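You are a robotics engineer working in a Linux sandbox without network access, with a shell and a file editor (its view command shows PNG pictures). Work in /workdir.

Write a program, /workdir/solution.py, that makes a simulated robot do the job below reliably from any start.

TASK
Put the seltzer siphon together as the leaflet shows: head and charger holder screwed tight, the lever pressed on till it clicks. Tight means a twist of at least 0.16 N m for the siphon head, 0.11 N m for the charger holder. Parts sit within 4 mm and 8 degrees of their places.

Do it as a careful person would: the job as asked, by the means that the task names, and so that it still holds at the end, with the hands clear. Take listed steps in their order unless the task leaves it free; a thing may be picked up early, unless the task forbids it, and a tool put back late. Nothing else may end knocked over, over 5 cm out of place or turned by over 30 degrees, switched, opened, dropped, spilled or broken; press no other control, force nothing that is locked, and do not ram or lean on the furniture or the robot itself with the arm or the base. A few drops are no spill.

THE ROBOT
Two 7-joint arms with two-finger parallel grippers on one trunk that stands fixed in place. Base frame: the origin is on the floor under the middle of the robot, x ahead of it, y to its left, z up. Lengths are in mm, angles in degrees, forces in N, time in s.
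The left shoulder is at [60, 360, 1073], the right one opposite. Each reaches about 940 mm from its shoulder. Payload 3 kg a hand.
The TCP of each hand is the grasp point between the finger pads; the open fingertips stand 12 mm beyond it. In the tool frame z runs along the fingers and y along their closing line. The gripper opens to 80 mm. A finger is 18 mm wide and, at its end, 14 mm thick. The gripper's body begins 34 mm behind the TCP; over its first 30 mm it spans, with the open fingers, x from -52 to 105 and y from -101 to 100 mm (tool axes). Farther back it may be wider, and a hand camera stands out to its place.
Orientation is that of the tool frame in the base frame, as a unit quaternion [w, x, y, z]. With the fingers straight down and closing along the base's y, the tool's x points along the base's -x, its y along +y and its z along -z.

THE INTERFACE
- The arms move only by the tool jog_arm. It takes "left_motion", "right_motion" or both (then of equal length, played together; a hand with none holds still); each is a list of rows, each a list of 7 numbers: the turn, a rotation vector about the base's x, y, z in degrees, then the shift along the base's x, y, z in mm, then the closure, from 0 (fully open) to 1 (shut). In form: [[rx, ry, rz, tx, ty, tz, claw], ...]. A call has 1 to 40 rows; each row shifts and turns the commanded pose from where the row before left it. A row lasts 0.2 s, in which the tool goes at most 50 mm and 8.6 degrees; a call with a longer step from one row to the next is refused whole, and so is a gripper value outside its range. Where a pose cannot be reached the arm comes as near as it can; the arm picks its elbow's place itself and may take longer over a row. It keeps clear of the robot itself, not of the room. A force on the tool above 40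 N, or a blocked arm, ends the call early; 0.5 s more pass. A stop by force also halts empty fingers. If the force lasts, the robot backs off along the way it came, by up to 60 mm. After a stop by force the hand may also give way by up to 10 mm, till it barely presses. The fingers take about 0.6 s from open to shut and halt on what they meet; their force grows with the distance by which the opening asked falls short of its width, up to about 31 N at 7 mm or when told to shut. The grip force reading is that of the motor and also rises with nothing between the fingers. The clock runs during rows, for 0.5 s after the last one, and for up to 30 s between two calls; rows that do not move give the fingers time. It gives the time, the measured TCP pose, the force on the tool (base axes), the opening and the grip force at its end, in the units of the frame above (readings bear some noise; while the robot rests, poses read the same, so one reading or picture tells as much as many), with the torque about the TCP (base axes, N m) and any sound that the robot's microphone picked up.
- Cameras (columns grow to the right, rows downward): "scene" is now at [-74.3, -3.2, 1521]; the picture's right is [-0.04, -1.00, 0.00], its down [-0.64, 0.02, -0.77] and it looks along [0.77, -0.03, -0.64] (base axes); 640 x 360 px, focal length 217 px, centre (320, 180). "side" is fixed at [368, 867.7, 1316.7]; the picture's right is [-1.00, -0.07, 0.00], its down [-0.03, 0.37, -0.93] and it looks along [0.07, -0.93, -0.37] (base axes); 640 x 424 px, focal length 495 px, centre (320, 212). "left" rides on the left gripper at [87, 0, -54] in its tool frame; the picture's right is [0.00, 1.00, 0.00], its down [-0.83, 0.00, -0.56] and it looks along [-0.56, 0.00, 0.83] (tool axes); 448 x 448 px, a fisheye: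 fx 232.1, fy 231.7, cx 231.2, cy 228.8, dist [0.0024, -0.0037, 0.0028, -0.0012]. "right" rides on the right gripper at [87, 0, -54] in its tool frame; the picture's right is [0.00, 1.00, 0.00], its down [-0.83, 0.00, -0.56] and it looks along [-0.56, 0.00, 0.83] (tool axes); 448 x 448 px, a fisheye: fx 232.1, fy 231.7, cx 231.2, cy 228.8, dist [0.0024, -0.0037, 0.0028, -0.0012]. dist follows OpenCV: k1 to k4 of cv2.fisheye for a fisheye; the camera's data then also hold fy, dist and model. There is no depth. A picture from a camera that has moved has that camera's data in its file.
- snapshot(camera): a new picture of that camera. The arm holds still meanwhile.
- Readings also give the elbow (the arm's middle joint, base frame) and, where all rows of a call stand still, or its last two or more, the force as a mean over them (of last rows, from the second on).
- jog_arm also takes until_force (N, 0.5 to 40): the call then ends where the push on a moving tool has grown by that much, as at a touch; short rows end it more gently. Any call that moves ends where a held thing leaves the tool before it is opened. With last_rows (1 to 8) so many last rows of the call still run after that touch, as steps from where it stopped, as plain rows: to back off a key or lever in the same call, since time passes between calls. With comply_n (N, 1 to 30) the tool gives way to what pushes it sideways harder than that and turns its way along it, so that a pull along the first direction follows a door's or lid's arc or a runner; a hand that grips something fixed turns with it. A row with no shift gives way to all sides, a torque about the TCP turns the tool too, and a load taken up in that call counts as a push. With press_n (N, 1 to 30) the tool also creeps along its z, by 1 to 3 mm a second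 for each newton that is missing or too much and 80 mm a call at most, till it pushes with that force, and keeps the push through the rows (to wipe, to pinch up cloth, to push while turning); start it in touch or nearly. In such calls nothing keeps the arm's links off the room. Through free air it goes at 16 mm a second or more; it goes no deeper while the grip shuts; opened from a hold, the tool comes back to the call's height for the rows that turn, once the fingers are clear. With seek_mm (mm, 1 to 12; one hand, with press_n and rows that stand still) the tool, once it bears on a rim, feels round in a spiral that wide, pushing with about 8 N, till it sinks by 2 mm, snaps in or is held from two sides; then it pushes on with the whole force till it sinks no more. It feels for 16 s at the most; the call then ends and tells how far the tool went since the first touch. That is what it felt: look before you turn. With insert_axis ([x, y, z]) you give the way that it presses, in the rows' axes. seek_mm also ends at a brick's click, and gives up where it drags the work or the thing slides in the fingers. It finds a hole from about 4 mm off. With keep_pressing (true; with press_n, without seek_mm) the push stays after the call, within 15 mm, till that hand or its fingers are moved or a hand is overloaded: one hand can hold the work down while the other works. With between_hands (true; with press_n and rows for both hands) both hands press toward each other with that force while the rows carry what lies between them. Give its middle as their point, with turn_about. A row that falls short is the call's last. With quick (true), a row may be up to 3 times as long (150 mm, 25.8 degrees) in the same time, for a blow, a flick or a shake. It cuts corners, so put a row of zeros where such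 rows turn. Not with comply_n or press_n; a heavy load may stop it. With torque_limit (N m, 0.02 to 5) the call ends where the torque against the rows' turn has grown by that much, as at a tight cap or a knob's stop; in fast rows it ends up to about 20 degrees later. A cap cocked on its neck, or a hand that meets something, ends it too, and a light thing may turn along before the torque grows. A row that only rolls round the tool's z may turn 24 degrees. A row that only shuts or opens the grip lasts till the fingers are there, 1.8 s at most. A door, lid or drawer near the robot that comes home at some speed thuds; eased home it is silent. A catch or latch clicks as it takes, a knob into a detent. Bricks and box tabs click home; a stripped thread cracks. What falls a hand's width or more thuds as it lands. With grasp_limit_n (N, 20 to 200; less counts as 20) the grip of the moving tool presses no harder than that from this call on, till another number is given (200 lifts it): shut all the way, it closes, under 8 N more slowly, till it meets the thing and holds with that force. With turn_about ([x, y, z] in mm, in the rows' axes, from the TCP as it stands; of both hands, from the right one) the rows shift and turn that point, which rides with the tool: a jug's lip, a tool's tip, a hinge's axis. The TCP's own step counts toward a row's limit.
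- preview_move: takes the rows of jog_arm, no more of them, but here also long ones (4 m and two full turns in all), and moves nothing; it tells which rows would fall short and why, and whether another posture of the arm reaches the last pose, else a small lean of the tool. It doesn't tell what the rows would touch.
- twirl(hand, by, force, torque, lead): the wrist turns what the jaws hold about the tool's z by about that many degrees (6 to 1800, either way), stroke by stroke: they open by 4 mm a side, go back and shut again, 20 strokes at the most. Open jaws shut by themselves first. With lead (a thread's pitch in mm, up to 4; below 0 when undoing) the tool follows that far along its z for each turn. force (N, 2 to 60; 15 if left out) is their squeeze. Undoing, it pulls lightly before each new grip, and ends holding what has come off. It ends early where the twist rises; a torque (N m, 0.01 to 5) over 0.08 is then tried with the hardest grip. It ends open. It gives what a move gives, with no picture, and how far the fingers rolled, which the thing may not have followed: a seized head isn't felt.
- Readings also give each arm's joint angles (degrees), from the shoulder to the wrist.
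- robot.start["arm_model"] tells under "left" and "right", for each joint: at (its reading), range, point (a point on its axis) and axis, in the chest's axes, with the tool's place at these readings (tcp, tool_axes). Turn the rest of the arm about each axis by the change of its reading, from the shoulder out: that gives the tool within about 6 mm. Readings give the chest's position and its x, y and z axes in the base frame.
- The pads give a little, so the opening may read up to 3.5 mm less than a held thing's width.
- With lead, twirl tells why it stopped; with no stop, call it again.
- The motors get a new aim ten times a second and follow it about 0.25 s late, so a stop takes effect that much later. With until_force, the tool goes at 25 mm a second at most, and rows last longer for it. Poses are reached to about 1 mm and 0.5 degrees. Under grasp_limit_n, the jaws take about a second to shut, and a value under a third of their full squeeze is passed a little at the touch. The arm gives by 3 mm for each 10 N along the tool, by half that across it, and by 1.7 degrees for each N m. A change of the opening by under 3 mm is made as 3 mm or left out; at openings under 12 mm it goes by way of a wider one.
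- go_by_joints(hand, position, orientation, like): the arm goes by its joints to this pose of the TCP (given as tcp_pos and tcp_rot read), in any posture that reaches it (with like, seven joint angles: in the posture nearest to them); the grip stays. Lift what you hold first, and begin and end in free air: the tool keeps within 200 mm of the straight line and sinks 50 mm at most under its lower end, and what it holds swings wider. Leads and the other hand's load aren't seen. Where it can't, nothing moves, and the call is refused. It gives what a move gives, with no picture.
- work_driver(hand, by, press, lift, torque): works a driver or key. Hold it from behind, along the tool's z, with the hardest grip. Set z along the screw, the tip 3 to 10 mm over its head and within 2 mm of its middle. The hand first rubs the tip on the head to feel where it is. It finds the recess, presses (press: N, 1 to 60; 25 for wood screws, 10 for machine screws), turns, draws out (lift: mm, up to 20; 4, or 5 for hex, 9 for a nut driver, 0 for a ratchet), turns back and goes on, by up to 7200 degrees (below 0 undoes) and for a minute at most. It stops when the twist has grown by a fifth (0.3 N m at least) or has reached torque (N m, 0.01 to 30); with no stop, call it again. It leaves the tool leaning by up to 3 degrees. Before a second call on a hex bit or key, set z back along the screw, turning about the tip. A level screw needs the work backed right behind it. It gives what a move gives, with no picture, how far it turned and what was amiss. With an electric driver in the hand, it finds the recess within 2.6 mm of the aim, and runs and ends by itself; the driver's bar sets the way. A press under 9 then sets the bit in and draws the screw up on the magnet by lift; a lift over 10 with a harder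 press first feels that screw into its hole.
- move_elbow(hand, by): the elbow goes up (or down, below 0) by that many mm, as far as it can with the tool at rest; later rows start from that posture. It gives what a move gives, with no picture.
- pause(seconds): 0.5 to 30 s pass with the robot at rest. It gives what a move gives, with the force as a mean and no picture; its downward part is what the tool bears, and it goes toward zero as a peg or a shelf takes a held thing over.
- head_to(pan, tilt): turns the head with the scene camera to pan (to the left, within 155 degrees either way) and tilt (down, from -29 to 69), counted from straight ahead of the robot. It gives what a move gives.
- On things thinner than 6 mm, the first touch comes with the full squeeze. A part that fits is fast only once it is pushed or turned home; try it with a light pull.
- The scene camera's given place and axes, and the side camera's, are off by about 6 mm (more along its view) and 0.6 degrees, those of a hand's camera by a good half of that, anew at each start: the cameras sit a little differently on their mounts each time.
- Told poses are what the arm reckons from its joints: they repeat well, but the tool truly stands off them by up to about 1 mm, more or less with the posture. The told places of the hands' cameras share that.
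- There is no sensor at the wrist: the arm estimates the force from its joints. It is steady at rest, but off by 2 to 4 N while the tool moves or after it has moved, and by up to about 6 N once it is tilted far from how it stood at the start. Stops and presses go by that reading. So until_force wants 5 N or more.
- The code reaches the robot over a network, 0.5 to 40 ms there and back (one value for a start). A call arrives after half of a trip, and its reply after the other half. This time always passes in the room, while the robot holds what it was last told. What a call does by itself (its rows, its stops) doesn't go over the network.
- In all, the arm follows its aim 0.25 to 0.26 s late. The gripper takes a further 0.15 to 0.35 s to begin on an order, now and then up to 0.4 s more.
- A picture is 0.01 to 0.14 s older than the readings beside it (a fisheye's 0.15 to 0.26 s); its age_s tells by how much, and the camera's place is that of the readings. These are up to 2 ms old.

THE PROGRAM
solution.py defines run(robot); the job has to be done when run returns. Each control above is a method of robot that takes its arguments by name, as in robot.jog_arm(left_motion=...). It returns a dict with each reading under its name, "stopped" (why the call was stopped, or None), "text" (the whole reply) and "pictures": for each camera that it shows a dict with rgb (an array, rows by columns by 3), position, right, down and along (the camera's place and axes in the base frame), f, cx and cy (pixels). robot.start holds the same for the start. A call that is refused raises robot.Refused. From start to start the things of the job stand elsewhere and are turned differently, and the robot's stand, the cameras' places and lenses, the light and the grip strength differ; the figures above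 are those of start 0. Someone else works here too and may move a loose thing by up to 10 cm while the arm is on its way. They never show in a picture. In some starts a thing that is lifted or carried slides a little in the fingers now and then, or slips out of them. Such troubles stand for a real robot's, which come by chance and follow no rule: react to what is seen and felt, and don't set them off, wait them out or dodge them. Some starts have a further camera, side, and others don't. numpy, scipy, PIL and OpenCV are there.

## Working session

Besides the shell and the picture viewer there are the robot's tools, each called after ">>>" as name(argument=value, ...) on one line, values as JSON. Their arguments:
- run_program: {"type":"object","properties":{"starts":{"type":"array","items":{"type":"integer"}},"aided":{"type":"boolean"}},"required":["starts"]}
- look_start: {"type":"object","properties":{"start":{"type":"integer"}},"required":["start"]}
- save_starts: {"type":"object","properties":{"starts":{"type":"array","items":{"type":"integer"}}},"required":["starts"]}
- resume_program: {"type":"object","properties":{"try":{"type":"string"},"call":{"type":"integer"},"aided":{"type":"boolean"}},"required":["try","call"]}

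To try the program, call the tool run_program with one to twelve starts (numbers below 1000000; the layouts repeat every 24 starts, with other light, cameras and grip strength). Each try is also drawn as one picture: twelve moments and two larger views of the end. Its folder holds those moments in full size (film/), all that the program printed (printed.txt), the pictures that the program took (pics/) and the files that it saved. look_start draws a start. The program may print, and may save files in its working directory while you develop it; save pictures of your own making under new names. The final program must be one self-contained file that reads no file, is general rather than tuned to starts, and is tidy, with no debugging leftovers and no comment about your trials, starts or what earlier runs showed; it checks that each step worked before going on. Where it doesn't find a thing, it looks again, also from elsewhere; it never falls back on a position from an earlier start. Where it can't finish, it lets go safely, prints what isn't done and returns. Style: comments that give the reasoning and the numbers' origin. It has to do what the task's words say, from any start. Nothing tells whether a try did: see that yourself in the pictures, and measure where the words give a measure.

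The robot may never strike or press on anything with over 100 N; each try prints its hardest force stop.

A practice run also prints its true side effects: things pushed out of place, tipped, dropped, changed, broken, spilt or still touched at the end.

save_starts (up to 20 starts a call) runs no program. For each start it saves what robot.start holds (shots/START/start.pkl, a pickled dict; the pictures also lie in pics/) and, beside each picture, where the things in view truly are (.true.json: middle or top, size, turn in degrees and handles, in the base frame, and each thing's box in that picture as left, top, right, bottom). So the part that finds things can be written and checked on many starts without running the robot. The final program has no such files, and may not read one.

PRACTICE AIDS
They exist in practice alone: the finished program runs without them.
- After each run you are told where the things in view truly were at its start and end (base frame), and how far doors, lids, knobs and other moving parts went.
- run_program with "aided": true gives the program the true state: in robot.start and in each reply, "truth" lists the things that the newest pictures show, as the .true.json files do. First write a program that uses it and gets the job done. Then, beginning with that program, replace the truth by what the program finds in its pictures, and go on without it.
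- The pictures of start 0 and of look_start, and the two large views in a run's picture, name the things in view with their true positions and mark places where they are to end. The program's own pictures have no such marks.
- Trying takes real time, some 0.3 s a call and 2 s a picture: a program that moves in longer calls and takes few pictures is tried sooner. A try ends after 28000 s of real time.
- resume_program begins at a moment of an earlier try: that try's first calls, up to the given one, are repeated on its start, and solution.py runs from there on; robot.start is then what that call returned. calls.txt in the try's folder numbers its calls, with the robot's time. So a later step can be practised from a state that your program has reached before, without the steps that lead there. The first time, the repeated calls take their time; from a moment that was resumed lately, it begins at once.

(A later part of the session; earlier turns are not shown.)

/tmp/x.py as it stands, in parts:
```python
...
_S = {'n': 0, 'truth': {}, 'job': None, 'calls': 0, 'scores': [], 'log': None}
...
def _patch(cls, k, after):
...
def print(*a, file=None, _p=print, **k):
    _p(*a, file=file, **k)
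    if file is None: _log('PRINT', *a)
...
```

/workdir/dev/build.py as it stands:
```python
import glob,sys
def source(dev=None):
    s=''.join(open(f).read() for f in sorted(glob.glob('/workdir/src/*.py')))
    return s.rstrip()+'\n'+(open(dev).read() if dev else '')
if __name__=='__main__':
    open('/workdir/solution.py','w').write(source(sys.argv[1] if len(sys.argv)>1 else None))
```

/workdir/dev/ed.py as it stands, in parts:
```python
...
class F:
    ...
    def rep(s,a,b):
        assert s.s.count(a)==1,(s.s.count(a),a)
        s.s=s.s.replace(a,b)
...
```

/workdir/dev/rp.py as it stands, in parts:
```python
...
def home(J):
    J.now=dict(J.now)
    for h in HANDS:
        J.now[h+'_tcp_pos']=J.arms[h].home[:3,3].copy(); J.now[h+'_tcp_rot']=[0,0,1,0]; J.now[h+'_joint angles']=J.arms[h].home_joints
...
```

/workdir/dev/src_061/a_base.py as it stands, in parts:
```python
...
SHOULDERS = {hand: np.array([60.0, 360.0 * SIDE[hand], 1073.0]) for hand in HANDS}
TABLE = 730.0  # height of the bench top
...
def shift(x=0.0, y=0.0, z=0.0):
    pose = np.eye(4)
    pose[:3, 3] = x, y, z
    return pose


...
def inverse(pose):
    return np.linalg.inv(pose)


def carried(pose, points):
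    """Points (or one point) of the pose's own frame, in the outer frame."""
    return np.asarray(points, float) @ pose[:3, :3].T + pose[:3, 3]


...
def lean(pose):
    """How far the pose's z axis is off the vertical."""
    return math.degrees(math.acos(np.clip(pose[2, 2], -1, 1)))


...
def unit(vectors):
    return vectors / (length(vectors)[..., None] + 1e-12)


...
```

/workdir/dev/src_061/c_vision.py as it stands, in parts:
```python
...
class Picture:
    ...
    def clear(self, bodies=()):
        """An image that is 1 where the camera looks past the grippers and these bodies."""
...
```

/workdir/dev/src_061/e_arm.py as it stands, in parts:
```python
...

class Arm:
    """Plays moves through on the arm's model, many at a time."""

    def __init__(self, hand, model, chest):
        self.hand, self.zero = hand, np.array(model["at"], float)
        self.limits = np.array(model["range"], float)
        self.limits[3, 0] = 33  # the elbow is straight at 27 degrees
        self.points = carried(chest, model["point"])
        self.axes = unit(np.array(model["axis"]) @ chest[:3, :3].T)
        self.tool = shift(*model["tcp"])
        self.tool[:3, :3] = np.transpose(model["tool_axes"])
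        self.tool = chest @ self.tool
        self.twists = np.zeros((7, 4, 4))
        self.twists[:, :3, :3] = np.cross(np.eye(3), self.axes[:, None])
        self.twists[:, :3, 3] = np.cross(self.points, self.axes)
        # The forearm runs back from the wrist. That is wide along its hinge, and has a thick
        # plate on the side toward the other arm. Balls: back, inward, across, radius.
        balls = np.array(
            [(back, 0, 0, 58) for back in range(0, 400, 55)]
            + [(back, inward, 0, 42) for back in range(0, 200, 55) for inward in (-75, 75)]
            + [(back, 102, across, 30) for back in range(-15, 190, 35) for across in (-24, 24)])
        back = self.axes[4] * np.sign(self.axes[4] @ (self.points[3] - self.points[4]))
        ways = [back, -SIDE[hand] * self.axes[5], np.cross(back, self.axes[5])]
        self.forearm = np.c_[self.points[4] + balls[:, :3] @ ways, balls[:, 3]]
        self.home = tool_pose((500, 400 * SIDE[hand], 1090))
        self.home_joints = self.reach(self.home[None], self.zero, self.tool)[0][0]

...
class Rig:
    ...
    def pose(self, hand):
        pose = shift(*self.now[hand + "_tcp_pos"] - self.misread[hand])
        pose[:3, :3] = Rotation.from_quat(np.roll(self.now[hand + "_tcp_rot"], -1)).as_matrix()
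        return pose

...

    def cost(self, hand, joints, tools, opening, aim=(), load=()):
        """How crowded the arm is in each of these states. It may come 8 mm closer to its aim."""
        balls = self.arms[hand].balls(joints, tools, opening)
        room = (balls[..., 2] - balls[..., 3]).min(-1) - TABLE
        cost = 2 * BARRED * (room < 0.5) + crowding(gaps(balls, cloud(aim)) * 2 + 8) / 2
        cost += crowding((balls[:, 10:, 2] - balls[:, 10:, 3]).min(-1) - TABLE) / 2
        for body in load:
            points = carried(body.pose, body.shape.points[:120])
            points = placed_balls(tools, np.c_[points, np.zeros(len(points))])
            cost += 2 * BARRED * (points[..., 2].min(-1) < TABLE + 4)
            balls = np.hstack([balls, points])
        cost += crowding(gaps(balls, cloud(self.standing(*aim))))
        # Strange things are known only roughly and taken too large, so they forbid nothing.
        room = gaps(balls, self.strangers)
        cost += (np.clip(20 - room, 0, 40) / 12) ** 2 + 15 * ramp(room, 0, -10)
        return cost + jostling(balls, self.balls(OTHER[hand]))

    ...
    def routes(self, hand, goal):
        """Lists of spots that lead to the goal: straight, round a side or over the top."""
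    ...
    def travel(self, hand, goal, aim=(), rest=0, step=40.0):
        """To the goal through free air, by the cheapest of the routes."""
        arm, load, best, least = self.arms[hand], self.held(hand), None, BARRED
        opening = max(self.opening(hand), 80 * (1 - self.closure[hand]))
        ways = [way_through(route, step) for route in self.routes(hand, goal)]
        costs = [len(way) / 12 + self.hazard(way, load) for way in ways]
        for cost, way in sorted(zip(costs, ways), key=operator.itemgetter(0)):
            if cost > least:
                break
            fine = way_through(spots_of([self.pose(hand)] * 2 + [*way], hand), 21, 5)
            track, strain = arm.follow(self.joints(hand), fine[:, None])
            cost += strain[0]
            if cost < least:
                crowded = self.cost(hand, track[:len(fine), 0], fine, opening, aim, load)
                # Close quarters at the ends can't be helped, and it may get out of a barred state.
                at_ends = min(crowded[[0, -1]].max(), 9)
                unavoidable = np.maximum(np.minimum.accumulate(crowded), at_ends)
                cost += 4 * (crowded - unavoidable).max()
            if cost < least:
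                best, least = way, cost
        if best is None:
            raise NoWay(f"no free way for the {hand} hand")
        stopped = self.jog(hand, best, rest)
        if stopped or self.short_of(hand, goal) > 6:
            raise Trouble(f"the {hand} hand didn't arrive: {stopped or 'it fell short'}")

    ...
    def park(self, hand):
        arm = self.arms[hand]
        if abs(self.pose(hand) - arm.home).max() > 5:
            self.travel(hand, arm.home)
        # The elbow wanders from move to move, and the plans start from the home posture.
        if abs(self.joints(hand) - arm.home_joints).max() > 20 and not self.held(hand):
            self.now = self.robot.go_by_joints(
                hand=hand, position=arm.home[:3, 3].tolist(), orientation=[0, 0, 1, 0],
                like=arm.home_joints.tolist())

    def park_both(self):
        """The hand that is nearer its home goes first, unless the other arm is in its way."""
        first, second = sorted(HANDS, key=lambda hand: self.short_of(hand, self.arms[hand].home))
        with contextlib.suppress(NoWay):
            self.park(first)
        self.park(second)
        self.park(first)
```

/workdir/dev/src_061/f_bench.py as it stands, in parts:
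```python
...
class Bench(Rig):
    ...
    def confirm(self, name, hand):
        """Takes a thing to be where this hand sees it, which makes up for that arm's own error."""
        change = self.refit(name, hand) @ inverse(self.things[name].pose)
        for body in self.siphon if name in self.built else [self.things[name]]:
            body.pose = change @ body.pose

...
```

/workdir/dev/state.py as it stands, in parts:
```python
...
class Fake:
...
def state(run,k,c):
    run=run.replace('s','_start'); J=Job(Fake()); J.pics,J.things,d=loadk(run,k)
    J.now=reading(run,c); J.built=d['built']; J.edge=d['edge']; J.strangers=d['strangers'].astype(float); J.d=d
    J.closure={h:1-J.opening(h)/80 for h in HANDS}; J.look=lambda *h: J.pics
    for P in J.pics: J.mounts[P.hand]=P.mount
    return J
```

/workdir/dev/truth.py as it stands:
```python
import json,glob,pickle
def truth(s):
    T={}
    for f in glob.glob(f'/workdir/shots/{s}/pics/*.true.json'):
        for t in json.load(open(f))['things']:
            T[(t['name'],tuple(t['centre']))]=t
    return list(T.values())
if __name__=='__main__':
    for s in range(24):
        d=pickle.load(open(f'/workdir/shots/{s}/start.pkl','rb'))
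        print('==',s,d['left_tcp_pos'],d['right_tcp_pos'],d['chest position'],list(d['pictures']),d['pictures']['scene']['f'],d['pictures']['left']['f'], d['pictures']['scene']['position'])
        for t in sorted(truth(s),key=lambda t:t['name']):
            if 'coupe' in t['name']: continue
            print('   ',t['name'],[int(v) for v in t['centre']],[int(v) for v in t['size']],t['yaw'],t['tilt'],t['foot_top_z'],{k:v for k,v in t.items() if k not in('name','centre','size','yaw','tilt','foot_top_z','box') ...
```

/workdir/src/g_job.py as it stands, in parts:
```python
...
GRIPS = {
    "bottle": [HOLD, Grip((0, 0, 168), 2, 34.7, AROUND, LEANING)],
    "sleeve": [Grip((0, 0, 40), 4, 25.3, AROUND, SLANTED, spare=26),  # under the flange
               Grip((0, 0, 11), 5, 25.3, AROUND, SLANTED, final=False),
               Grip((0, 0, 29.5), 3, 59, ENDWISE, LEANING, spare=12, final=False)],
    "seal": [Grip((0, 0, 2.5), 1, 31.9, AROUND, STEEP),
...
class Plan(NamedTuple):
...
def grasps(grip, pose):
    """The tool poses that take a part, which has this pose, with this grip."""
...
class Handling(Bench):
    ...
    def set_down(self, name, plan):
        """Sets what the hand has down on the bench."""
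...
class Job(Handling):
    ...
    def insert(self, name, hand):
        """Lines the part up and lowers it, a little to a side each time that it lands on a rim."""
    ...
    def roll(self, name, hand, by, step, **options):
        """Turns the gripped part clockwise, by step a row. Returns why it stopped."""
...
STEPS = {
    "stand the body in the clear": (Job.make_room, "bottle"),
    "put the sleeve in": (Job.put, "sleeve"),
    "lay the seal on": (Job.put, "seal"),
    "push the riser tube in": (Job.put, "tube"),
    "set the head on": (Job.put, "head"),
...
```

>>> run_program(starts=[188,0,3,7], aided=true)

```text
start 188: the program ran to its end; ended at 150 s after 76 calls; force stops 0; side effects: none; picture: runs/063_start188/film.png
truly, at the start (base frame, mm): siphon body middle [655.0, 142.0, 819.0], turned 11.0 degrees; neck sleeve middle [811.0, 208.0, 779.0], turned -89.0 degrees; red seal middle [652.0, -35.0, 752.0], turned -119.0 degrees; riser tube middle [812.0, 153.0, 825.0], turned -89.0 degrees; soda charger middle [737.0, -158.0, 762.0], turned -101.0 degrees; siphon head middle [808.0, -130.0, 762.0], turned 91.0 degrees; siphon lever middle [746.0, -367.0, 738.0], turned -90.0 degrees; charger holder middle [840.0, -378.0, 746.0], turned -142.0 degrees; drying peg middle [652.0, -35.0, 743.0], turned -119.0 degrees
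truly, at the end (base frame, mm): siphon body middle [720.0, 95.0, 819.0], turned 11.0 degrees; neck sleeve middle [811.0, 208.0, 779.0], turned -89.0 degrees; red seal middle [652.0, -35.0, 752.0], turned -119.0 degrees; riser tube middle [812.0, 153.0, 825.0], turned -89.0 degrees; soda charger middle [737.0, -158.0, 762.0], turned -101.0 degrees; siphon head middle [808.0, -130.0, 762.0], turned 91.0 degrees; siphon lever middle [746.0, -367.0, 738.0], turned -90.0 degrees; charger holder middle [840.0, -378.0, 746.0], turned -142.0 degrees; drying block middle [812.0, 153.0, 750.0], turned -89.0 degrees; drying peg middle [652.0, -35.0, 743.0], turned -119.0 degrees; gold-rimmed coupe middle [735.0, 355.0, 774.0], turned -90.0 degrees; gold-rimmed coupe middle [635.0, 450.0, 774.0], turned -90.0 degrees; gold-rimmed coupe middle [635.0, 545.0, 774.0], turned -90.0 degrees; gold-rimmed coupe middle [735.0, 450.0, 774.0], turned -90.0 degrees; gold-rimmed coupe middle [835.0, 450.0, 774.0], turned -90.0 degrees; gold-rimmed coupe middle [735.0, 545.0, 774.0], turned -90.0 degrees
bottle: no free way for the right hand
bottle: no free way for the right hand
bottle: no free way for the right hand
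bottle: no free way for the right hand
bottle: no free way for the right hand
bottle: no free way for the right hand
bottle: no free way for the right hand
bottle: no free way for the right hand
The hands aren't clear: no free way for the right hand
The hands aren't clear: no free way for the right hand
Not done: drags

start 0: the program ran to its end; ended at 247 s after 141 calls; force stops 0; side effects: none; picture: runs/063_start0/film.png
truly, at the start (base frame, mm): siphon body middle [806.0, -127.0, 819.0], turned 88.0 degrees; neck sleeve middle [830.0, 164.0, 779.0], turned -88.0 degrees; red seal middle [718.0, -38.0, 752.0], turned -102.0 degrees; riser tube middle [831.0, 109.0, 825.0], turned -88.0 degrees; soda charger middle [701.0, 162.0, 762.0], turned -98.0 degrees; siphon head middle [845.0, -272.0, 762.0], turned 6.0 degrees; siphon lever middle [708.0, -306.0, 738.0], turned -167.0 degrees; charger holder middle [841.0, -32.0, 746.0], turned 176.0 degrees; gold-rimmed coupe middle [785.0, 305.0, 774.0], turned -90.0 degrees; gold-rimmed coupe middle [685.0, 400.0, 774.0], turned -90.0 degrees
truly, at the end (base frame, mm): siphon body middle [691.0, -22.0, 819.0], turned 85.0 degrees; neck sleeve middle [830.0, 164.0, 779.0], turned -88.0 degrees; red seal middle [826.0, -64.0, 745.0], turned -120.0 degrees; riser tube middle [831.0, 109.0, 825.0], turned -88.0 degrees; soda charger middle [701.0, 162.0, 762.0], turned -98.0 degrees; siphon head middle [845.0, -272.0, 762.0], turned 6.0 degrees; siphon lever middle [708.0, -306.0, 738.0], turned -167.0 degrees; charger holder middle [840.0, -45.0, 745.0], turned -94.0 degrees; gold-rimmed coupe middle [685.0, 400.0, 774.0], turned -90.0 degrees; gold-rimmed coupe middle [685.0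, 495.0, 774.0], turned -90.0 degrees; gold-rimmed coupe middle [785.0, 400.0, 774.0], turned -90.0 degrees; gold-rimmed coupe middle [785.0, 495.0, 774.0], turned -90.0 degrees; gold-rimmed coupe middle [785.0, 305.0, 774.0], turned -90.0 degrees
The siphon is put together.

start 3: the program ran to its end; ended at 338 s after 197 calls; force stops 0; side effects: none; picture: runs/063_start3/film.png
truly, at the start (base frame, mm): siphon body middle [609.0, 140.0, 819.0], turned 47.0 degrees; neck sleeve middle [815.0, 179.0, 779.0], turned -112.0 degrees; red seal middle [632.0, -2.0, 752.0], turned -83.0 degrees; riser tube middle [796.0, 127.0, 825.0], turned -112.0 degrees; soda charger middle [880.0, -133.0, 762.0], turned 17.0 degrees; siphon head middle [718.0, -53.0, 762.0], turned 93.0 degrees; siphon lever middle [752.0, -198.0, 738.0], turned 179.0 degrees; charger holder middle [747.0, -333.0, 746.0], turned -111.0 degrees; gold-rimmed coupe middle [635.0, 450.0, 774.0], turned -90.0 degrees; gold-rimmed coupe middle [735.0, 355.0, 774.0], turned -90.0 degrees; drying peg middle [632.0, -2.0, 743.0], turned -83.0 degrees; gold-rimmed coupe middle [735.0, 450.0, 774.0], turned -90.0 degrees; gold-rimmed coupe middle [635.0, 545.0, 774.0], turned -90.0 degrees
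truly, at the end (base frame, mm): siphon body middle [633.0, 112.0, 819.0], turned 96.0 degrees; neck sleeve middle [815.0, 179.0, 779.0], turned -112.0 degrees; red seal middle [632.0, -2.0, 752.0], turned -83.0 degrees; riser tube middle [796.0, 127.0, 825.0], turned -112.0 degrees; soda charger middle [880.0, -133.0, 762.0], turned 17.0 degrees; siphon head middle [718.0, -53.0, 762.0], turned 93.0 degrees; siphon lever middle [752.0, -198.0, 738.0], turned 179.0 degrees; charger holder middle [747.0, -333.0, 746.0], turned -111.0 degrees; gold-rimmed coupe middle [635.0, 450.0, 774.0], turned -90.0 degrees; gold-rimmed coupe middle [635.0, 545.0, 774.0], turned -90.0 degrees; gold-rimmed coupe middle [735.0, 355.0, 774.0], turned -90.0 degrees; gold-rimmed coupe middle [735.0, 450.0, 774.0], turned -90.0 degrees; gold-rimmed coupe middle [735.0, 545.0, 774.0], turned -90.0 degrees; dark shelf ring middle [660.0, -600.0, 747.0], turned -90.0 degrees; shelf rest middle [660.0, -600.0, 736.0], turned -90.0 degrees
bottle: the bottle isn't where it was
The siphon is put together.

start 7: the program ran to its end; ended at 233 s after 138 calls; force stops 0; side effects: none; picture: runs/063_start7/film.png
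truly, at the start (base frame, mm): siphon body middle [720.0, -72.0, 819.0], turned -124.0 degrees; neck sleeve middle [799.0, 183.0, 779.0], turned -53.0 degrees; red seal middle [644.0, 92.0, 752.0], turned -108.0 degrees; riser tube middle [833.0, 139.0, 825.0], turned -53.0 degrees; soda charger middle [620.0, 12.0, 762.0], turned -113.0 degrees; siphon head middle [736.0, -220.0, 762.0], turned -149.0 degrees; siphon lever middle [726.0, -395.0, 738.0], turned 42.0 degrees; charger holder middle [852.0, -247.0, 746.0], turned 51.0 degrees; gold-rimmed coupe middle [735.0, 355.0, 774.0], turned -90.0 degrees; drying peg middle [644.0, 92.0, 743.0], turned -108.0 degrees; gold-rimmed coupe middle [635.0, 450.0, 774.0], turned -90.0 degrees; gold-rimmed coupe middle [735.0, 450.0, 774.0], turned -90.0 degrees; drying block middle [832.0, 139.0, 750.0], turned -53.0 degrees; gold-rimmed coupe middle [835.0, 450.0, 774.0], turned -90.0 degrees; gold-rimmed coupe middle [635.0, 545.0, 774.0], turned -90.0 degrees; gold-rimmed coupe middle [735.0, 545.0, 774.0], turned -90.0 degrees
truly, at the end (base frame, mm): siphon body middle [699.0, 32.0, 819.0], turned -82.0 degrees; neck sleeve middle [799.0, 183.0, 779.0], turned -53.0 degrees; red seal middle [644.0, 92.0, 752.0], turned -108.0 degrees; riser tube middle [833.0, 139.0, 825.0], turned -53.0 degrees; soda charger middle [590.0, 0.0, 739.0], turned -68.0 degrees; siphon head middle [736.0, -220.0, 762.0], turned -149.0 degrees; siphon lever middle [726.0, -395.0, 738.0], turned 42.0 degrees; charger holder middle [852.0, -247.0, 746.0], turned 51.0 degrees; gold-rimmed coupe middle [635.0, 450.0, 774.0], turned -90.0 degrees; gold-rimmed coupe middle [635.0, 545.0, 774.0], turned -90.0 degrees; gold-rimmed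 coupe middle [735.0, 355.0, 774.0], turned -90.0 degrees; gold-rimmed coupe middle [735.0, 450.0, 774.0], turned -90.0 degrees; gold-rimmed coupe middle [735.0, 545.0, 774.0], turned -90.0 degrees; dark shelf ring middle [660.0, -600.0, 747.0], turned -90.0 degrees; shelf rest middle [660.0, -600.0, 736.0], turned -90.0 degrees
The siphon is put together.
```

```bash
cd /workdir; for d in runs/063_*; do echo $d; grep -v -e survey -e sank -e "force on the tool changed" $d/log.txt | cut -c1-170; done
```

```text
runs/063_start0
c26 t69  confirm k9 r bottle err[-0.6  0.5 -0.2] [0.8]
c30 t75 take bottle right cost 37.7 at [ 805.8 -126.5  901.    55.4    0.2    0.3] op 35.1 30.8
c35 t84   seen k10 lean 0.4 true 0 score 0.86 err [-0.4  0.2  1.8] F [-3.2, 3.1, -1.8]
c38 t88  confirm k11 r bottle err[-0.4  0.3 -0.2] [0.78]
c41 t96  confirm k12 l bottle err[-0.5  0.6 -0.2] [0.68]
c45 t103 take bottle left cost 34.1 at [666.1  47.4 830.5 -80.1   0.4 -75.1] op 60.1 31.5
c49 t109 DRAG HOLD 40 against x
c51 t109   seen k13 lean 19.3 true 19 score 0.68 err [-0.6 -2.1  3.5] F [3.8, 2.5, 0.2]
c54 t113   seen k14 lean 1.8 true 2 score 0.84 err [-0.7 -0.5  3.6] F [1.0, 1.0, 6.7]
c57 t117  confirm k15 l bottle err[-0.2  0.2 -0.2] [0.75]
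c60 t127  confirm k16 l bottle err[ 0.4 -0.8 -0.2] [0.95]
c64 t132 take bottle left cost 0.0 at [668.7  37.7 900.4 -35.   -0.1  -0.1] op 35.1 31.6
c68 t140 DRAG neck 70 against x
c70 t140   seen k17 lean 0.4 true 1 score 0.79 err [-0.1 -1.   2.3] F [-1.1, 1.0, -3.2]
c73 t144  confirm k18 l bottle err[ 0.3 -0.4 -0.2] [0.92]
c76 t151  confirm k19 r bottle err[-0.8 -1.  -0.2] [0.7]
c80 t159 take bottle right cost 34.6 at [721.3  -6.9 830.9  69.9   0.1 -75.3] op 59.7 30.7
c84 t165 DRAG HOLD 25 against x
c86 t165   seen k20 lean 7.2 true 8 score 0.89 err [-0.4  0.   2.5] F [-0.9, 1.4, -0.1]
c89 t168   seen k21 lean 1.0 true 1 score 0.82 err [-1.  -0.4  2.1] F [-0.5, 4.8, -0.4]
c92 t172  confirm k22 r bottle err[-0.7 -1.4 -0.2] [0.69]
c95 t182  confirm k23 r bottle err[ 0.2 -0.3 -0.2] [0.86]
c99 t188 take bottle right cost 0.0 at [728.3   9.9 900.7  40.1  -0.   -0.4] op 33.9 30.7
c103 t195 DRAG neck 50 along x
c105 t195   seen k24 lean 0.9 true 1 score 0.86 err [-0.7 -0.3  1.9] F [-0.8, 2.4, -0.1]
c108 t198  confirm k25 r bottle err[-0.4 -0.1 -0.2] [0.86]
c111 t206  confirm k26 l bottle err[-0.9 -0.6 -0.2] [0.77]
c115 t212 take bottle left cost 34.1 at [690.  -16.5 830.3 -64.5  -0.1 -75.4] op 61.6 30.7
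c119 t217 DRAG HOLD 0 along x
c121 t217   seen k27 lean 0.2 true 0 score 0.84 err [ 0.1 -0.7  3.6] F [1.2, 3.9, 2.3]
c124 t220  confirm k28 l bottle err[ 0.2 -0.6 -0.2] [0.76]
c127 t229  confirm k29 l bottle err[ 0.4 -0.8 -0.2] [0.94]
c131 t235 take bottle left cost 0.0 at [692.6 -22.1 900.7 -34.7  -0.3   0.2] op 35.1 30.9
c135 t240 DRAG neck 0 along x
c137 t240   seen k30 lean 0.4 true 0 score 0.81 err [-0.6 -1.2  2. ] F [-0.2, 1.2, -3.6]
c140 t243  confirm k31 l bottle err[ 0.1 -0.6 -0.2] [0.92]
c141 t247 PRINT The siphon is put together.
c141 t247 final {'bottle': ([691.0, -22.0, 819.0], 85.0, 0), 'sleeve': ([830.0, 164.0, 779.0], -88.0, 0), 'seal': ([826.0, -64.0, 745.0], -120.0, 60), 'tube': ([831.0, 10
c141 t247 end; real 200 cpu 32
runs/063_start188
c26 t77  confirm k9 l bottle err[ 1.1  0.1 -0.2] [0.89]
c30 t83 take bottle left cost 25.0 at [656.3 142.2 900.9 -78.4  -0.2  -0.5] op 35.1 30.6
c35 t87   seen k10 lean 0.2 true 1 score 0.78 err [-0.1 -0.5  1.6] F [-0.9, 0.5, -0.9]
c38 t91  confirm k11 l bottle err[ 1.  -0.4 -0.2] [0.9]
c41 t98  confirm k12 l bottle err[ 0.4  0.4 -0.2] [0.69]
c45 t104 take bottle left cost 34.0 at [674.7  66.8 830.  -63.2  -0.4 -75.4] op 59.9 31.1
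c49 t111 DRAG HOLD 40 against x
c51 t111   seen k13 lean 21.8 true 22 score 0.77 err [0.1 0.8 0.1] F [-0.4, 1.6, 2.3]
c54 t115   seen k14 lean 7.6 true 8 score 0.78 err [0.2 0.4 3.4] F [-1.2, 1.0, 11.2]
c57 t119   seen k15 lean 0.6 true 1 score 0.75 err [0.1 0.3 3.9] F [-2.0, 1.2, 14.3]
c60 t124  confirm k16 l bottle err[-0.4  0.3 -0.2] [0.81]
c63 t133  confirm k17 r bottle err[-0.1 -1.4 -0.2] [0.9]
c67 t139 take bottle right cost 0.0 at [673.3  71.5 900.6  26.2  -0.   -0.1] op 33.8 31.3
c70 t142    ! r None  F [-0.6, -1.6, -1.0] ['right hand out of reach, approached as far as the arm can: row 16 (row 16: the arm is stretched; short by 6.0 mm and 0.0 degr
c71 t147 DRAG neck 70 against x
c73 t147   seen k18 lean 0.8 true 1 score 0.80 err [-0.2 -2.1  1.4] F [-0.4, -0.7, -3.5]
c76 t150  confirm k19 r bottle err[ 1.1 -1.8 -0.2] [0.84]
c76 t150 PRINT bottle: no free way for the right hand
c76 t150 PRINT bottle: no free way for the right hand
c76 t150 PRINT bottle: no free way for the right hand
c76 t150 PRINT bottle: no free way for the right hand
c76 t150 PRINT bottle: no free way for the right hand
c76 t150 PRINT bottle: no free way for the right hand
c76 t150 PRINT bottle: no free way for the right hand
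c76 t150 PRINT bottle: no free way for the right hand
c76 t150 PRINT The hands aren't clear: no free way for the right hand
c76 t150 PRINT The hands aren't clear: no free way for the right hand
c76 t150 PRINT Not done: drags
c76 t150 final {'bottle': ([720.0, 95.0, 819.0], 11.0, 0), 'sleeve': ([811.0, 208.0, 779.0], -89.0, 0), 'seal': ([652.0, -35.0, 752.0], -119.0, 0), 'tube': ([812.0, 153.0
c76 t150 end; real 145 cpu 39
runs/063_start3
c25 t72  confirm k9 l bottle err[ 1.1  1.1 -0.2] [0.89]
c29 t78 take bottle left cost 26.5 at [610.5 141.3 900.4 -99.7   0.   -0. ] op 34.8 32.1
c34 t82   seen k10 lean 0.1 true 0 score 0.83 err [0.5 1.  1.3] F [-0.4, 0.7, -2.5]
c37 t85  confirm k11 l bottle err[ 1.4  0.7 -0.2] [0.87]
c40 t93  confirm k12 l bottle err[ 1.1  1.2 -0.2] [0.79]
c44 t100 take bottle left cost 34.2 at [655.9 106.1 830.4 -70.5   0.4 -75.2] op 60.5 31.8
c48 t106 DRAG HOLD 40 along x
c50 t106   seen k13 lean 16.1 true 16 score 0.80 err [0.4 1.5 3. ] F [-1.7, 1.2, 0.5]
c53 t110   seen k14 lean 5.7 true 5 score 0.81 err [0.7 1.3 3.1] F [-3.8, 4.3, 6.2]
c56 t114  confirm k15 l bottle err[-3.1 11.8 -0.2] [0.3]
c56 t114 PRINT bottle: the bottle isn't where it was
c81 t174  confirm k24 l bottle err[ 0.9  0.6 -0.2] [0.87]
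c85 t180 take bottle left cost 25.9 at [659.  102.  900.5 -53.9   0.1  -0.2] op 35.0 32.0
c90 t184   seen k25 lean 0.2 true 0 score 0.83 err [1.  0.6 1.4] F [-0.4, 0.9, -2.9]
c93 t187  confirm k26 l bottle err[ 0.7  0.9 -0.2] [0.85]
c96 t194  confirm k27 l bottle err[ 0.7  1.5 -0.2] [0.81]
c100 t200 take bottle left cost 34.3 at [655.5 106.9 830.  -68.9  -0.6 -74.6] op 60.0 31.9
c104 t206 DRAG HOLD 40 along x
c106 t206   seen k28 lean 13.9 true 14 score 0.78 err [0.6 2.2 3.1] F [-0.3, 1.6, 0.8]
c109 t210   seen k29 lean 4.1 true 4 score 0.77 err [0.6 1.4 2.6] F [-3.4, 4.9, 3.3]
c112 t215  confirm k30 l bottle err[ 1.   1.9 -0.2] [0.8]
c115 t222  confirm k31 l bottle err[ 1.6  0.9 -0.2] [0.92]
c119 t228 take bottle left cost 0.0 at [653.3 109.3 899.9 -24.1   0.1  -0.1] op 35.0 32.1
c123 t236 DRAG neck 70 along x
c125 t236   seen k32 lean 0.2 true 0 score 0.79 err [0.7 0.4 1. ] F [0.2, 0.8, -3.6]
c128 t239  confirm k33 l bottle err[ 0.8  0.4 -0.2] [0.93]
c131 t246  confirm k34 l bottle err[ 1.2  1.8 -0.2] [0.71]
c135 t252 take bottle left cost 34.3 at [590.7 145.4 830.9 -84.6   0.  -74.9] op 61.9 31.6
c139 t258 DRAG HOLD 25 against x
c141 t258   seen k35 lean 9.7 true 10 score 0.80 err [1.5 0.7 2.3] F [-2.3, 3.3, 0.2]
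c144 t261   seen k36 lean 0.6 true 1 score 0.87 err [1.2 0.5 3.1] F [-3.4, 3.1, 4.8]
c147 t265  confirm k37 l bottle err[ 1.1  2.4 -0.2] [0.76]
c151 t275  confirm k38 l bottle err[ 0.8  0.7 -0.2] [0.93]
c155 t282 take bottle left cost 0.0 at [591.8 132.  900.3 -24.2   0.1   0.1] op 35.0 32.5
c159 t288 DRAG neck 50 against x
c161 t288   seen k39 lean 0.9 true 1 score 0.80 err [0.9 0.6 1.4] F [0.1, 0.8, -3.7]
c164 t292  confirm k40 l bottle err[ 1.6  1.3 -0.2] [0.91]
c167 t298  confirm k41 l bottle err[ 1.3  1.7 -0.2] [0.8]
c171 t305 take bottle left cost 34.1 at [632.9 119.4 830.4 -69.1  -0.2 -75.3] op 59.8 31.6
c175 t309 DRAG HOLD 0 against x
c177 t309   seen k42 lean 0.4 true 0 score 0.79 err [1.  1.5 3.1] F [-2.2, 2.7, 1.2]
c180 t312  confirm k43 l bottle err[ 1.1  1.4 -0.2] [0.79]
c183 t320  confirm k44 r bottle err[ 1.9 -0.2 -0.2] [0.88]
c187 t326 take bottle right cost 0.0 at [635.3 112.1 900.1  35.2  -0.3   0.2] op 35.0 32.1
c191 t331 DRAG neck 0 against x
c193 t331   seen k45 lean 0.2 true 0 score 0.79 err [ 1.  -0.6  1.4] F [-0.4, 0.8, -3.0]
c196 t334  confirm k46 r bottle err[ 1.2 -0.7 -0.2] [0.85]
c197 t338 PRINT The siphon is put together.
c197 t338 final {'bottle': ([633.0, 112.0, 819.0], 96.0, 0), 'sleeve': ([815.0, 179.0, 779.0], -112.0, 0), 'seal': ([632.0, -2.0, 752.0], -83.0, 0), 'tube': ([796.0, 127.
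c197 t338 end; real 260 cpu 49
runs/063_start7
c26 t70  confirm k9 r bottle err[ 1.2 -2.7 -0.2] [0.94]
c30 t76 take bottle right cost 23.7 at [721.9 -75.5 901.2 -53.    0.2  -0.3] op 34.2 31.2
c35 t81   seen k10 lean 0.1 true 0 score 0.80 err [ 1.  -1.4  1.8] F [1.1, 1.6, -1.0]
c38 t84  confirm k11 r bottle err[ 1.6 -1.3 -0.2] [0.9]
c41 t91  confirm k12 r bottle err[ 1.2 -1.1 -0.2] [0.62]
c45 t98 take bottle right cost 34.0 at [715.6  -4.1 830.1  82.1  -0.2 -75. ] op 60.2 30.7
c49 t104 DRAG HOLD 40 along x
c51 t104   seen k13 lean 12.9 true 13 score 0.79 err [ 0.5 -1.3  4.8] F [-0.3, 4.2, -2.5]
c54 t108   seen k14 lean 4.1 true 4 score 0.78 err [ 1.  -0.3  4.4] F [-0.8, -0.2, 0.3]
c57 t112  confirm k15 r bottle err[ 0.3 -1.9 -0.2] [0.64]
c60 t121  confirm k16 l bottle err[ 1.8 -1.5 -0.2] [0.93]
c64 t127 take bottle left cost 0.0 at [715.7  -8.2 900.9 -37.8   0.4   0.1] op 33.9 30.2
c68 t134 DRAG neck 70 along x
c70 t134   seen k17 lean 0.6 true 0 score 0.79 err [ 0.5 -0.9  1.9] F [0.4, -0.6, -2.5]
c73 t138  confirm k18 l bottle err[ 1.2 -0.8 -0.2] [0.92]
c76 t145  confirm k19 r bottle err[ 0.6 -1.  -0.2] [0.6]
c80 t152 take bottle right cost 34.0 at [658.8  29.  831.   82.3   0.1 -75.1] op 59.8 30.6
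c84 t158 DRAG HOLD 25 along x
c86 t158   seen k20 lean 0.7 true 1 score 0.79 err [ 0.3 -0.   5.2] F [-1.4, 5.7, -2.3]
c89 t161  confirm k21 r bottle err[-0.4 -1.3 -0.2] [0.65]
c92 t170  confirm k22 r bottle err[ 0.9 -0.8 -0.2] [0.86]
c96 t176 take bottle right cost 0.0 at [655.3  11.7 901.2  22.4  -0.   -0. ] op 33.9 31.2
c100 t183 DRAG neck 50 against x
c102 t183   seen k23 lean 0.3 true 1 score 0.82 err [ 1.2 -1.   2.2] F [1.2, 1.4, -4.7]
c105 t186  confirm k24 r bottle err[ 0.7 -1.4 -0.2] [0.9]
c108 t194  confirm k25 r bottle err[ 0.4 -1.6 -0.2] [0.58]
c112 t200 take bottle right cost 34.0 at [699.8  24.8 830.7  82.7  -0.1 -75.1] op 59.8 30.8
c116 t205 DRAG HOLD 0 along x
c118 t205   seen k26 lean 0.3 true 0 score 0.79 err [ 0.3 -0.8  5. ] F [-1.2, 3.0, -0.7]
c121 t208  confirm k27 r bottle err[-0.1 -1.1 -0.2] [0.62]
c124 t217  confirm k28 l bottle err[ 0.9 -1.  -0.2] [0.93]
c128 t222 take bottle left cost 0.0 at [701.2  30.6 900.7 -37.6   0.   -0.1] op 33.9 31.0
c132 t227 DRAG neck 0 against x
c134 t227   seen k29 lean 0.3 true 0 score 0.82 err [ 0.9 -0.7  1.6] F [-0.6, 0.8, -1.4]
c137 t230  confirm k30 l bottle err[ 1.3 -0.5 -0.2] [0.92]
c138 t233 PRINT The siphon is put together.
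c138 t233 final {'bottle': ([699.0, 32.0, 819.0], -82.0, 0), 'sleeve': ([799.0, 183.0, 779.0], -53.0, 0), 'seal': ([644.0, 92.0, 752.0], -108.0, 0), 'tube': ([833.0, 139.
c138 t233 end; real 190 cpu 30
```

```bash
cd /workdir; cat dev/state.py; sed -n 58,90p dev/vt.py; tail -3 runs/063_start188/reads.txt | grep -o "right_tcp_pos.*" | cut -c1-420
```

```text
# a Job in the state of a run at call c with things from look k (no robot)
from vt import *
import re,ast
def reading(run,c):
    d=sorted(glob.glob('/workdir/runs/'+run+'*'),key=len)[0]; last=None
    for l in open(d+'/reads.txt'):
        if int(l.split()[0])<=c: last=l
    r={}
    for h in HANDS:
        for k in ('tcp_pos','tcp_rot','joint angles','moment'): r[h+'_'+k]=ast.literal_eval(re.findall(h+'_'+k+r' (\[[^\]]*\])',last)[0])
        r[h+'_opening']=float(re.findall(h+r'_opening ([-\d.]+)',last)[0])
    return r
class Fake:
    class Refused(Exception): pass
    def __init__(s): s.start=pickle.load(open('/workdir/shots/0/start.pkl','rb'))
def state(run,k,c):
    run=run.replace('s','_start'); J=Job(Fake()); J.pics,J.things,d=loadk(run,k)
    J.now=reading(run,c); J.built=d['built']; J.edge=d['edge']; J.strangers=d['strangers'].astype(float); J.d=d
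    J.closure={h:1-J.opening(h)/80 for h in HANDS}; J.look=lambda *h: J.pics
    for P in J.pics: J.mounts[P.hand]=P.mount
    return J
    """pictures and things as the program had them at its look number k"""
    d0=sorted(glob.glob('/workdir/runs/'+run+'*'),key=len)[0]; pics=[]; mounts=None
    for k in ks[::-1]:
        d=pickle.load(open(f'{d0}/k{k:03d}.pkl','rb'))
        if mounts is None: mounts={h:Body(None,m,h) for h,m in d['mounts'].items()}; last=d
        tools={h:Body(None,T) for h,T in d['tools'].items()}
        pics=[Picture(p,h,mounts[h],tools,d['open'],d.get('greys',{}).get(h,np.array([90,85,82.]))) for h,p in d['pics']]+pics
    return pics,{k:Body(SHAPES[k],T,h) for k,(T,h) in last['things'].items()},last
MOUNT = camera_pose({"position": (87, 0, -54), "right": (0, 1, 0), "down": (-0.83, 0, -0.56), "along": (-0.56, 0, 0.83)})
right_tcp_pos [724.4, 96.7, 901.0] right_tcp_rot [0.0, -0.227, 0.974, -0.001] right_contact_force [-0.4, -0.7, -3.5] right_moment [-0.04, -0.03, -0.09] right_opening 33.8 right_grip_force 30.7 right_joint angles [31.4, 71.5, 10.3, 29.2, -10.1, 79.8, 10.3] right_elbow [330.2, -178.1, 1096.1] right joints allow a turn about the tool's z of [110.0, -220.0]
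right_tcp_pos [724.4, 96.6, 901.0] right_tcp_rot [0.0, -0.227, 0.974, -0.001] right_contact_force [-0.5, -0.3, -1.1] right_mean force [-0.63, -0.38, -1.57] right_moment [0.01, 0.04, -0.08] right_opening 56.7 right_grip_force 0.1 right_joint angles [31.4, 71.5, 10.3, 29.2, -10.0, 79.8, 10.3] right_elbow [330.2, -178.1, 1096.1] right joints allow a turn about the tool's z of [110.0, -220.0]
right_tcp_pos [722.1, 96.0, 945.4] right_tcp_rot [0.002, -0.227, 0.974, 0.001] right_contact_force [-0.6, -0.9, -0.7] right_moment [0.07, -0.04, -0.24] right_opening 56.7 right_grip_force 0.1 right_joint angles [32.2, 69.5, 8.9, 26.2, -8.5, 84.3, 9.9] right_elbow [327.9, -176.1, 1107.1] right joints allow a turn about the tool's z of [0.0, 0.0]
```

```bash
cd /workdir/dev; cat > t80.py <<'E'
from state import *
J=state('063s188',19,76)
J.jog=lambda h,w,*a,**k: print('way',len(w))
for e in (26.2,27,28,29,31,33,36):
    J.now['right_joint angles'][3]=e
    try: J.park('right')
    except Trouble as t: print(e,t)
print(Fake().start['arm_model']['right']['range'])
E
python3 t80.py; cd ..; cat > solution.py <<'E'
import numpy as np
def run(robot):
    d=np.array([500-722,-400-96,1090-945.]); d/=np.linalg.norm(d)
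    for k in range(3):
        r=robot.jog_arm(right_motion=[[0,0,0,*(40*d),0.3]]*2)
        print(r['right_tcp_pos'],r['right_joint angles'],r['stopped'],[l[:150] for l in r['text'].split('\n') if 'short' in l])
E
```

```text
26.2 no free way for the right hand
way 15
27 the right hand didn't arrive: it fell short
way 15
28 the right hand didn't arrive: it fell short
way 15
29 the right hand didn't arrive: it fell short
way 15
31 the right hand didn't arrive: it fell short
way 15
33 the right hand didn't arrive: it fell short
way 15
36 the right hand didn't arrive: it fell short
[[-164.0, 164.0], [-99.0, 99.0], [-164.0, 164.0], [6.0, 174.0], [-164.0, 164.0], [-33.0, 179.0], [-209.0, 119.0]]
```

>>> resume_program(try="063_start188", call=75)

```text
start 188: the program ran to its end; ended at 153 s after 3 calls; force stops 0; side effects: none; picture: runs/064_start188/film.png
truly, at the start (base frame, mm): siphon body middle [655.0, 142.0, 819.0], turned 11.0 degrees; neck sleeve middle [811.0, 208.0, 779.0], turned -89.0 degrees; red seal middle [652.0, -35.0, 752.0], turned -119.0 degrees; riser tube middle [812.0, 153.0, 825.0], turned -89.0 degrees; soda charger middle [737.0, -158.0, 762.0], turned -101.0 degrees; siphon head middle [808.0, -130.0, 762.0], turned 91.0 degrees; siphon lever middle [746.0, -367.0, 738.0], turned -90.0 degrees; charger holder middle [840.0, -378.0, 746.0], turned -142.0 degrees; drying peg middle [652.0, -35.0, 743.0], turned -119.0 degrees
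truly, at the end (base frame, mm): siphon body middle [720.0, 95.0, 819.0], turned 11.0 degrees; neck sleeve middle [811.0, 208.0, 779.0], turned -89.0 degrees; red seal middle [652.0, -35.0, 752.0], turned -119.0 degrees; riser tube middle [812.0, 153.0, 825.0], turned -89.0 degrees; soda charger middle [737.0, -158.0, 762.0], turned -101.0 degrees; siphon head middle [808.0, -130.0, 762.0], turned 91.0 degrees; siphon lever middle [746.0, -367.0, 738.0], turned -90.0 degrees; charger holder middle [840.0, -378.0, 746.0], turned -142.0 degrees; drying block middle [812.0, 153.0, 750.0], turned -89.0 degrees; drying peg middle [652.0, -35.0, 743.0], turned -119.0 degrees; gold-rimmed coupe middle [735.0, 355.0, 774.0], turned -90.0 degrees; gold-rimmed coupe middle [635.0, 450.0, 774.0], turned -90.0 degrees; gold-rimmed coupe middle [635.0, 545.0, 774.0], turned -90.0 degrees; gold-rimmed coupe middle [735.0, 450.0, 774.0], turned -90.0 degrees; gold-rimmed coupe middle [735.0, 545.0, 774.0], turned -90.0 degrees; leaflet middle [1029.0, -176.0, 863.0], turned -91.0 degrees
[716.9, 78.7, 951.3] [32.8, 79.7, 14.4, 6.4, -14.3, 94.4, 8.1] None ['right hand out of reach, approached as far as the arm can: row 1 (row 1: joint 4 at its end (1 is at the shoulder); short by 20.0 mm and 0.0 degrees)']
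[716.6, 78.0, 952.3] [32.8, 79.7, 14.4, 6.2, -14.3, 94.7, 8.0] None ['right hand out of reach, approached as far as the arm can: row 1 (row 1: joint 4 at its end (1 is at the shoulder); short by 39.0 mm and 0.0 degrees)']
[717.6, 75.6, 953.3] [32.3, 79.7, 19.8, 6.1, -19.6, 95.0, 8.1] None ['right hand out of reach, approached as far as the arm can: row 1 (row 1: joint 4 at its end (1 is at the shoulder); short by 39.0 mm and 0.0 degrees)']
```

```bash
cd /workdir; python3 - <<'E'
import sys; sys.path.insert(0,'dev')
from ed import F
with F('src/e_arm.py') as f:
    f.rep('''        """To the goal through free air, by the cheapest of the routes."""
''','''        """To the goal through free air, by the cheapest of the routes."""
        self.bend_elbow(hand)
''')
    f.rep('''            self.now = self.robot.go_by_joints(
                hand=hand, position=arm.home[:3, 3].tolist(), orientation=[0, 0, 1, 0],
                like=arm.home_joints.tolist())
''','''            self.go_by_joints(hand, arm.home, arm.home_joints)
''')
    f.rep('''    def cost(self, hand, joints, tools, opening, aim=(), load=()):
''','''    def go_by_joints(self, hand, goal, like):
        self.now = self.robot.go_by_joints(
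            hand=hand, position=goal[:3, 3].tolist(), like=like.tolist(),
            orientation=np.roll(Rotation.from_matrix(goal[:3, :3]).as_quat(), 1).tolist())

    def bend_elbow(self, hand):
        """Draws a fully stretched arm in a little. Rows might bend its elbow the wrong way."""
        tool, joints = self.pose(hand), self.joints(hand)
        if joints[3] < STRAIGHT + 3:
            joints[3] = STRAIGHT + 20
            self.go_by_joints(hand, shift(*10 * unit(SHOULDERS[hand] - tool[:3, 3])) @ tool, joints)

    def cost(self, hand, joints, tools, opening, aim=(), load=()):
''')
    f.rep('''        self.limits[3, 0] = 33  # the elbow is straight at 27 degrees
''','''        self.limits[3, 0] = STRAIGHT + 6
''')
    f.rep('''class Arm:
''','''STRAIGHT = 27.0  # what the elbow's joint reads when the arm is stretched out


class Arm:
''')
E
cat > /tmp/x1.py <<'E'

def _t(self, name):
    print('joints', self.joints('right'), self.pose('right')[:3, 3])
STEPS.clear(); STEPS['a'] = (_t, 'bottle'); STEPS['b'] = (_t, 'bottle')
_patch(Rig, 'go_by_joints', lambda s, r, h, *a: print('by joints', s.now['time'], s.pose(h)[:3, 3], s.joints(h), s.now['stopped']))
E
cd dev; python3 resume.py 063s188 19 /tmp/x1.py
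```

```text
['bottle'] refit
```

>>> resume_program(try="063_start188", call=75)

```text
start 188: the program ran to its end; ended at 157 s after 5 calls; force stops 0; side effects: none; picture: runs/065_start188/film.png
truly, at the start (base frame, mm): siphon body middle [655.0, 142.0, 819.0], turned 11.0 degrees; neck sleeve middle [811.0, 208.0, 779.0], turned -89.0 degrees; red seal middle [652.0, -35.0, 752.0], turned -119.0 degrees; riser tube middle [812.0, 153.0, 825.0], turned -89.0 degrees; soda charger middle [737.0, -158.0, 762.0], turned -101.0 degrees; siphon head middle [808.0, -130.0, 762.0], turned 91.0 degrees; siphon lever middle [746.0, -367.0, 738.0], turned -90.0 degrees; charger holder middle [840.0, -378.0, 746.0], turned -142.0 degrees; drying peg middle [652.0, -35.0, 743.0], turned -119.0 degrees
truly, at the end (base frame, mm): siphon body middle [720.0, 95.0, 819.0], turned 11.0 degrees; neck sleeve middle [811.0, 208.0, 779.0], turned -89.0 degrees; red seal middle [652.0, -35.0, 752.0], turned -119.0 degrees; riser tube middle [812.0, 153.0, 825.0], turned -89.0 degrees; soda charger middle [737.0, -158.0, 762.0], turned -101.0 degrees; siphon head middle [808.0, -130.0, 762.0], turned 91.0 degrees; siphon lever middle [746.0, -367.0, 738.0], turned -90.0 degrees; charger holder middle [840.0, -378.0, 746.0], turned -142.0 degrees; gold-rimmed coupe middle [635.0, 450.0, 774.0], turned -90.0 degrees; gold-rimmed coupe middle [635.0, 545.0, 774.0], turned -90.0 degrees; gold-rimmed coupe middle [735.0, 355.0, 774.0], turned -90.0 degrees; gold-rimmed coupe middle [735.0, 450.0, 774.0], turned -90.0 degrees; gold-rimmed coupe middle [735.0, 545.0, 774.0], turned -90.0 degrees; dark shelf ring middle [660.0, -600.0, 747.0],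 turned -90.0 degrees; shelf rest middle [660.0, -600.0, 736.0], turned -90.0 degrees
by joints 153.0 [713.7  89.8 947.1] [ 28.8  59.2  12.7  45.3 -11.3  76.3  11.9] None
joints [ -5.8 -19.1   0.6 136.3   0.2  62.7  -5.4] [ 500.2 -399.6 1089.7]
The siphon is put together.
```

```bash
cd /workdir; cat > /tmp/x1.py <<'E'

def _go(robot):
    J = Job(robot); b = J.things['bottle']; tool = J.pose('left')
    b.pose = inverse(tool) @ shift(*tool[:2, 3], tool[2, 3] - 170); b.hand = 'left'; J.closure['left'] = 1.0
    J.grips['left'] = GRIPS['bottle'][1]; J.grasps['left'] = inverse(b.pose)
    J.set_down('bottle', Plan(0, 'left', GRIPS['bottle'][1], inverse(b.pose), shift(*tool[:2, 3], TABLE)))
    try: J.confirm('bottle', 'left')
    except Trouble as t: print(t)
    J.park_both()
_run = _go
def _fs(s, r, P, b):
    t = _S['truth'].get('bottle', {})
    print('  seen k%d lean %.1f true %s score %.2f' % (_S['n'], lean(s.pose(b.hand) @ b.pose), t.get('tilt'), r), 'err', carried(s.pose(b.hand) @ b.pose, (0, 0, 89)) - t.get('centre', 0), 'F', s.now[b.hand + '_contact_force'])
_patch(Bench, 'follow_slide', _fs)
E
cd dev; python3 resume.py 061s188 27 /tmp/x1.py
```

```text
['bottle'] refit
```

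>>> resume_program(try="061_start188", call=97, aided=true)

```text
start 188: the program ran to its end; ended at 276 s after 14 calls; force stops 0; side effects: none; picture: runs/066_start188/film.png
truly, at the start (base frame, mm): siphon body middle [655.0, 142.0, 819.0], turned 11.0 degrees; neck sleeve middle [811.0, 208.0, 779.0], turned -89.0 degrees; red seal middle [652.0, -35.0, 752.0], turned -119.0 degrees; riser tube middle [812.0, 153.0, 825.0], turned -89.0 degrees; soda charger middle [737.0, -158.0, 762.0], turned -101.0 degrees; siphon head middle [808.0, -130.0, 762.0], turned 91.0 degrees; siphon lever middle [746.0, -367.0, 738.0], turned -90.0 degrees; charger holder middle [840.0, -378.0, 746.0], turned -142.0 degrees; drying peg middle [652.0, -35.0, 743.0], turned -119.0 degrees
truly, at the end (base frame, mm): siphon body middle [675.0, 93.0, 819.0], turned 7.0 degrees; neck sleeve middle [811.0, 208.0, 779.0], turned -89.0 degrees; red seal middle [652.0, -35.0, 752.0], turned -119.0 degrees; riser tube middle [812.0, 153.0, 825.0], turned -89.0 degrees; soda charger middle [737.0, -158.0, 762.0], turned -101.0 degrees; siphon head middle [808.0, -130.0, 762.0], turned 91.0 degrees; siphon lever middle [746.0, -367.0, 738.0], turned -90.0 degrees; charger holder middle [840.0, -378.0, 746.0], turned -142.0 degrees; gold-rimmed coupe middle [635.0, 450.0, 774.0], turned -90.0 degrees; gold-rimmed coupe middle [635.0, 545.0, 774.0], turned -90.0 degrees; gold-rimmed coupe middle [735.0, 355.0, 774.0], turned -90.0 degrees; gold-rimmed coupe middle [735.0, 450.0, 774.0], turned -90.0 degrees; gold-rimmed coupe middle [735.0, 545.0, 774.0], turned -90.0 degrees; dark shelf ring middle [660.0, -600.0, 747.0], turned -90.0 degrees; shelf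 rest middle [660.0, -600.0, 736.0], turned -90.0 degrees
  seen k1 lean 18.3 true 19 score 0.83 err [ 0.1 -0.2  2.2] F [0.9, 1.2, 0.2]
  seen k2 lean 0.5 true 1 score 0.82 err [ 0.9 -1.3  1.7] F [-1.5, -2.3, 0.7]
```

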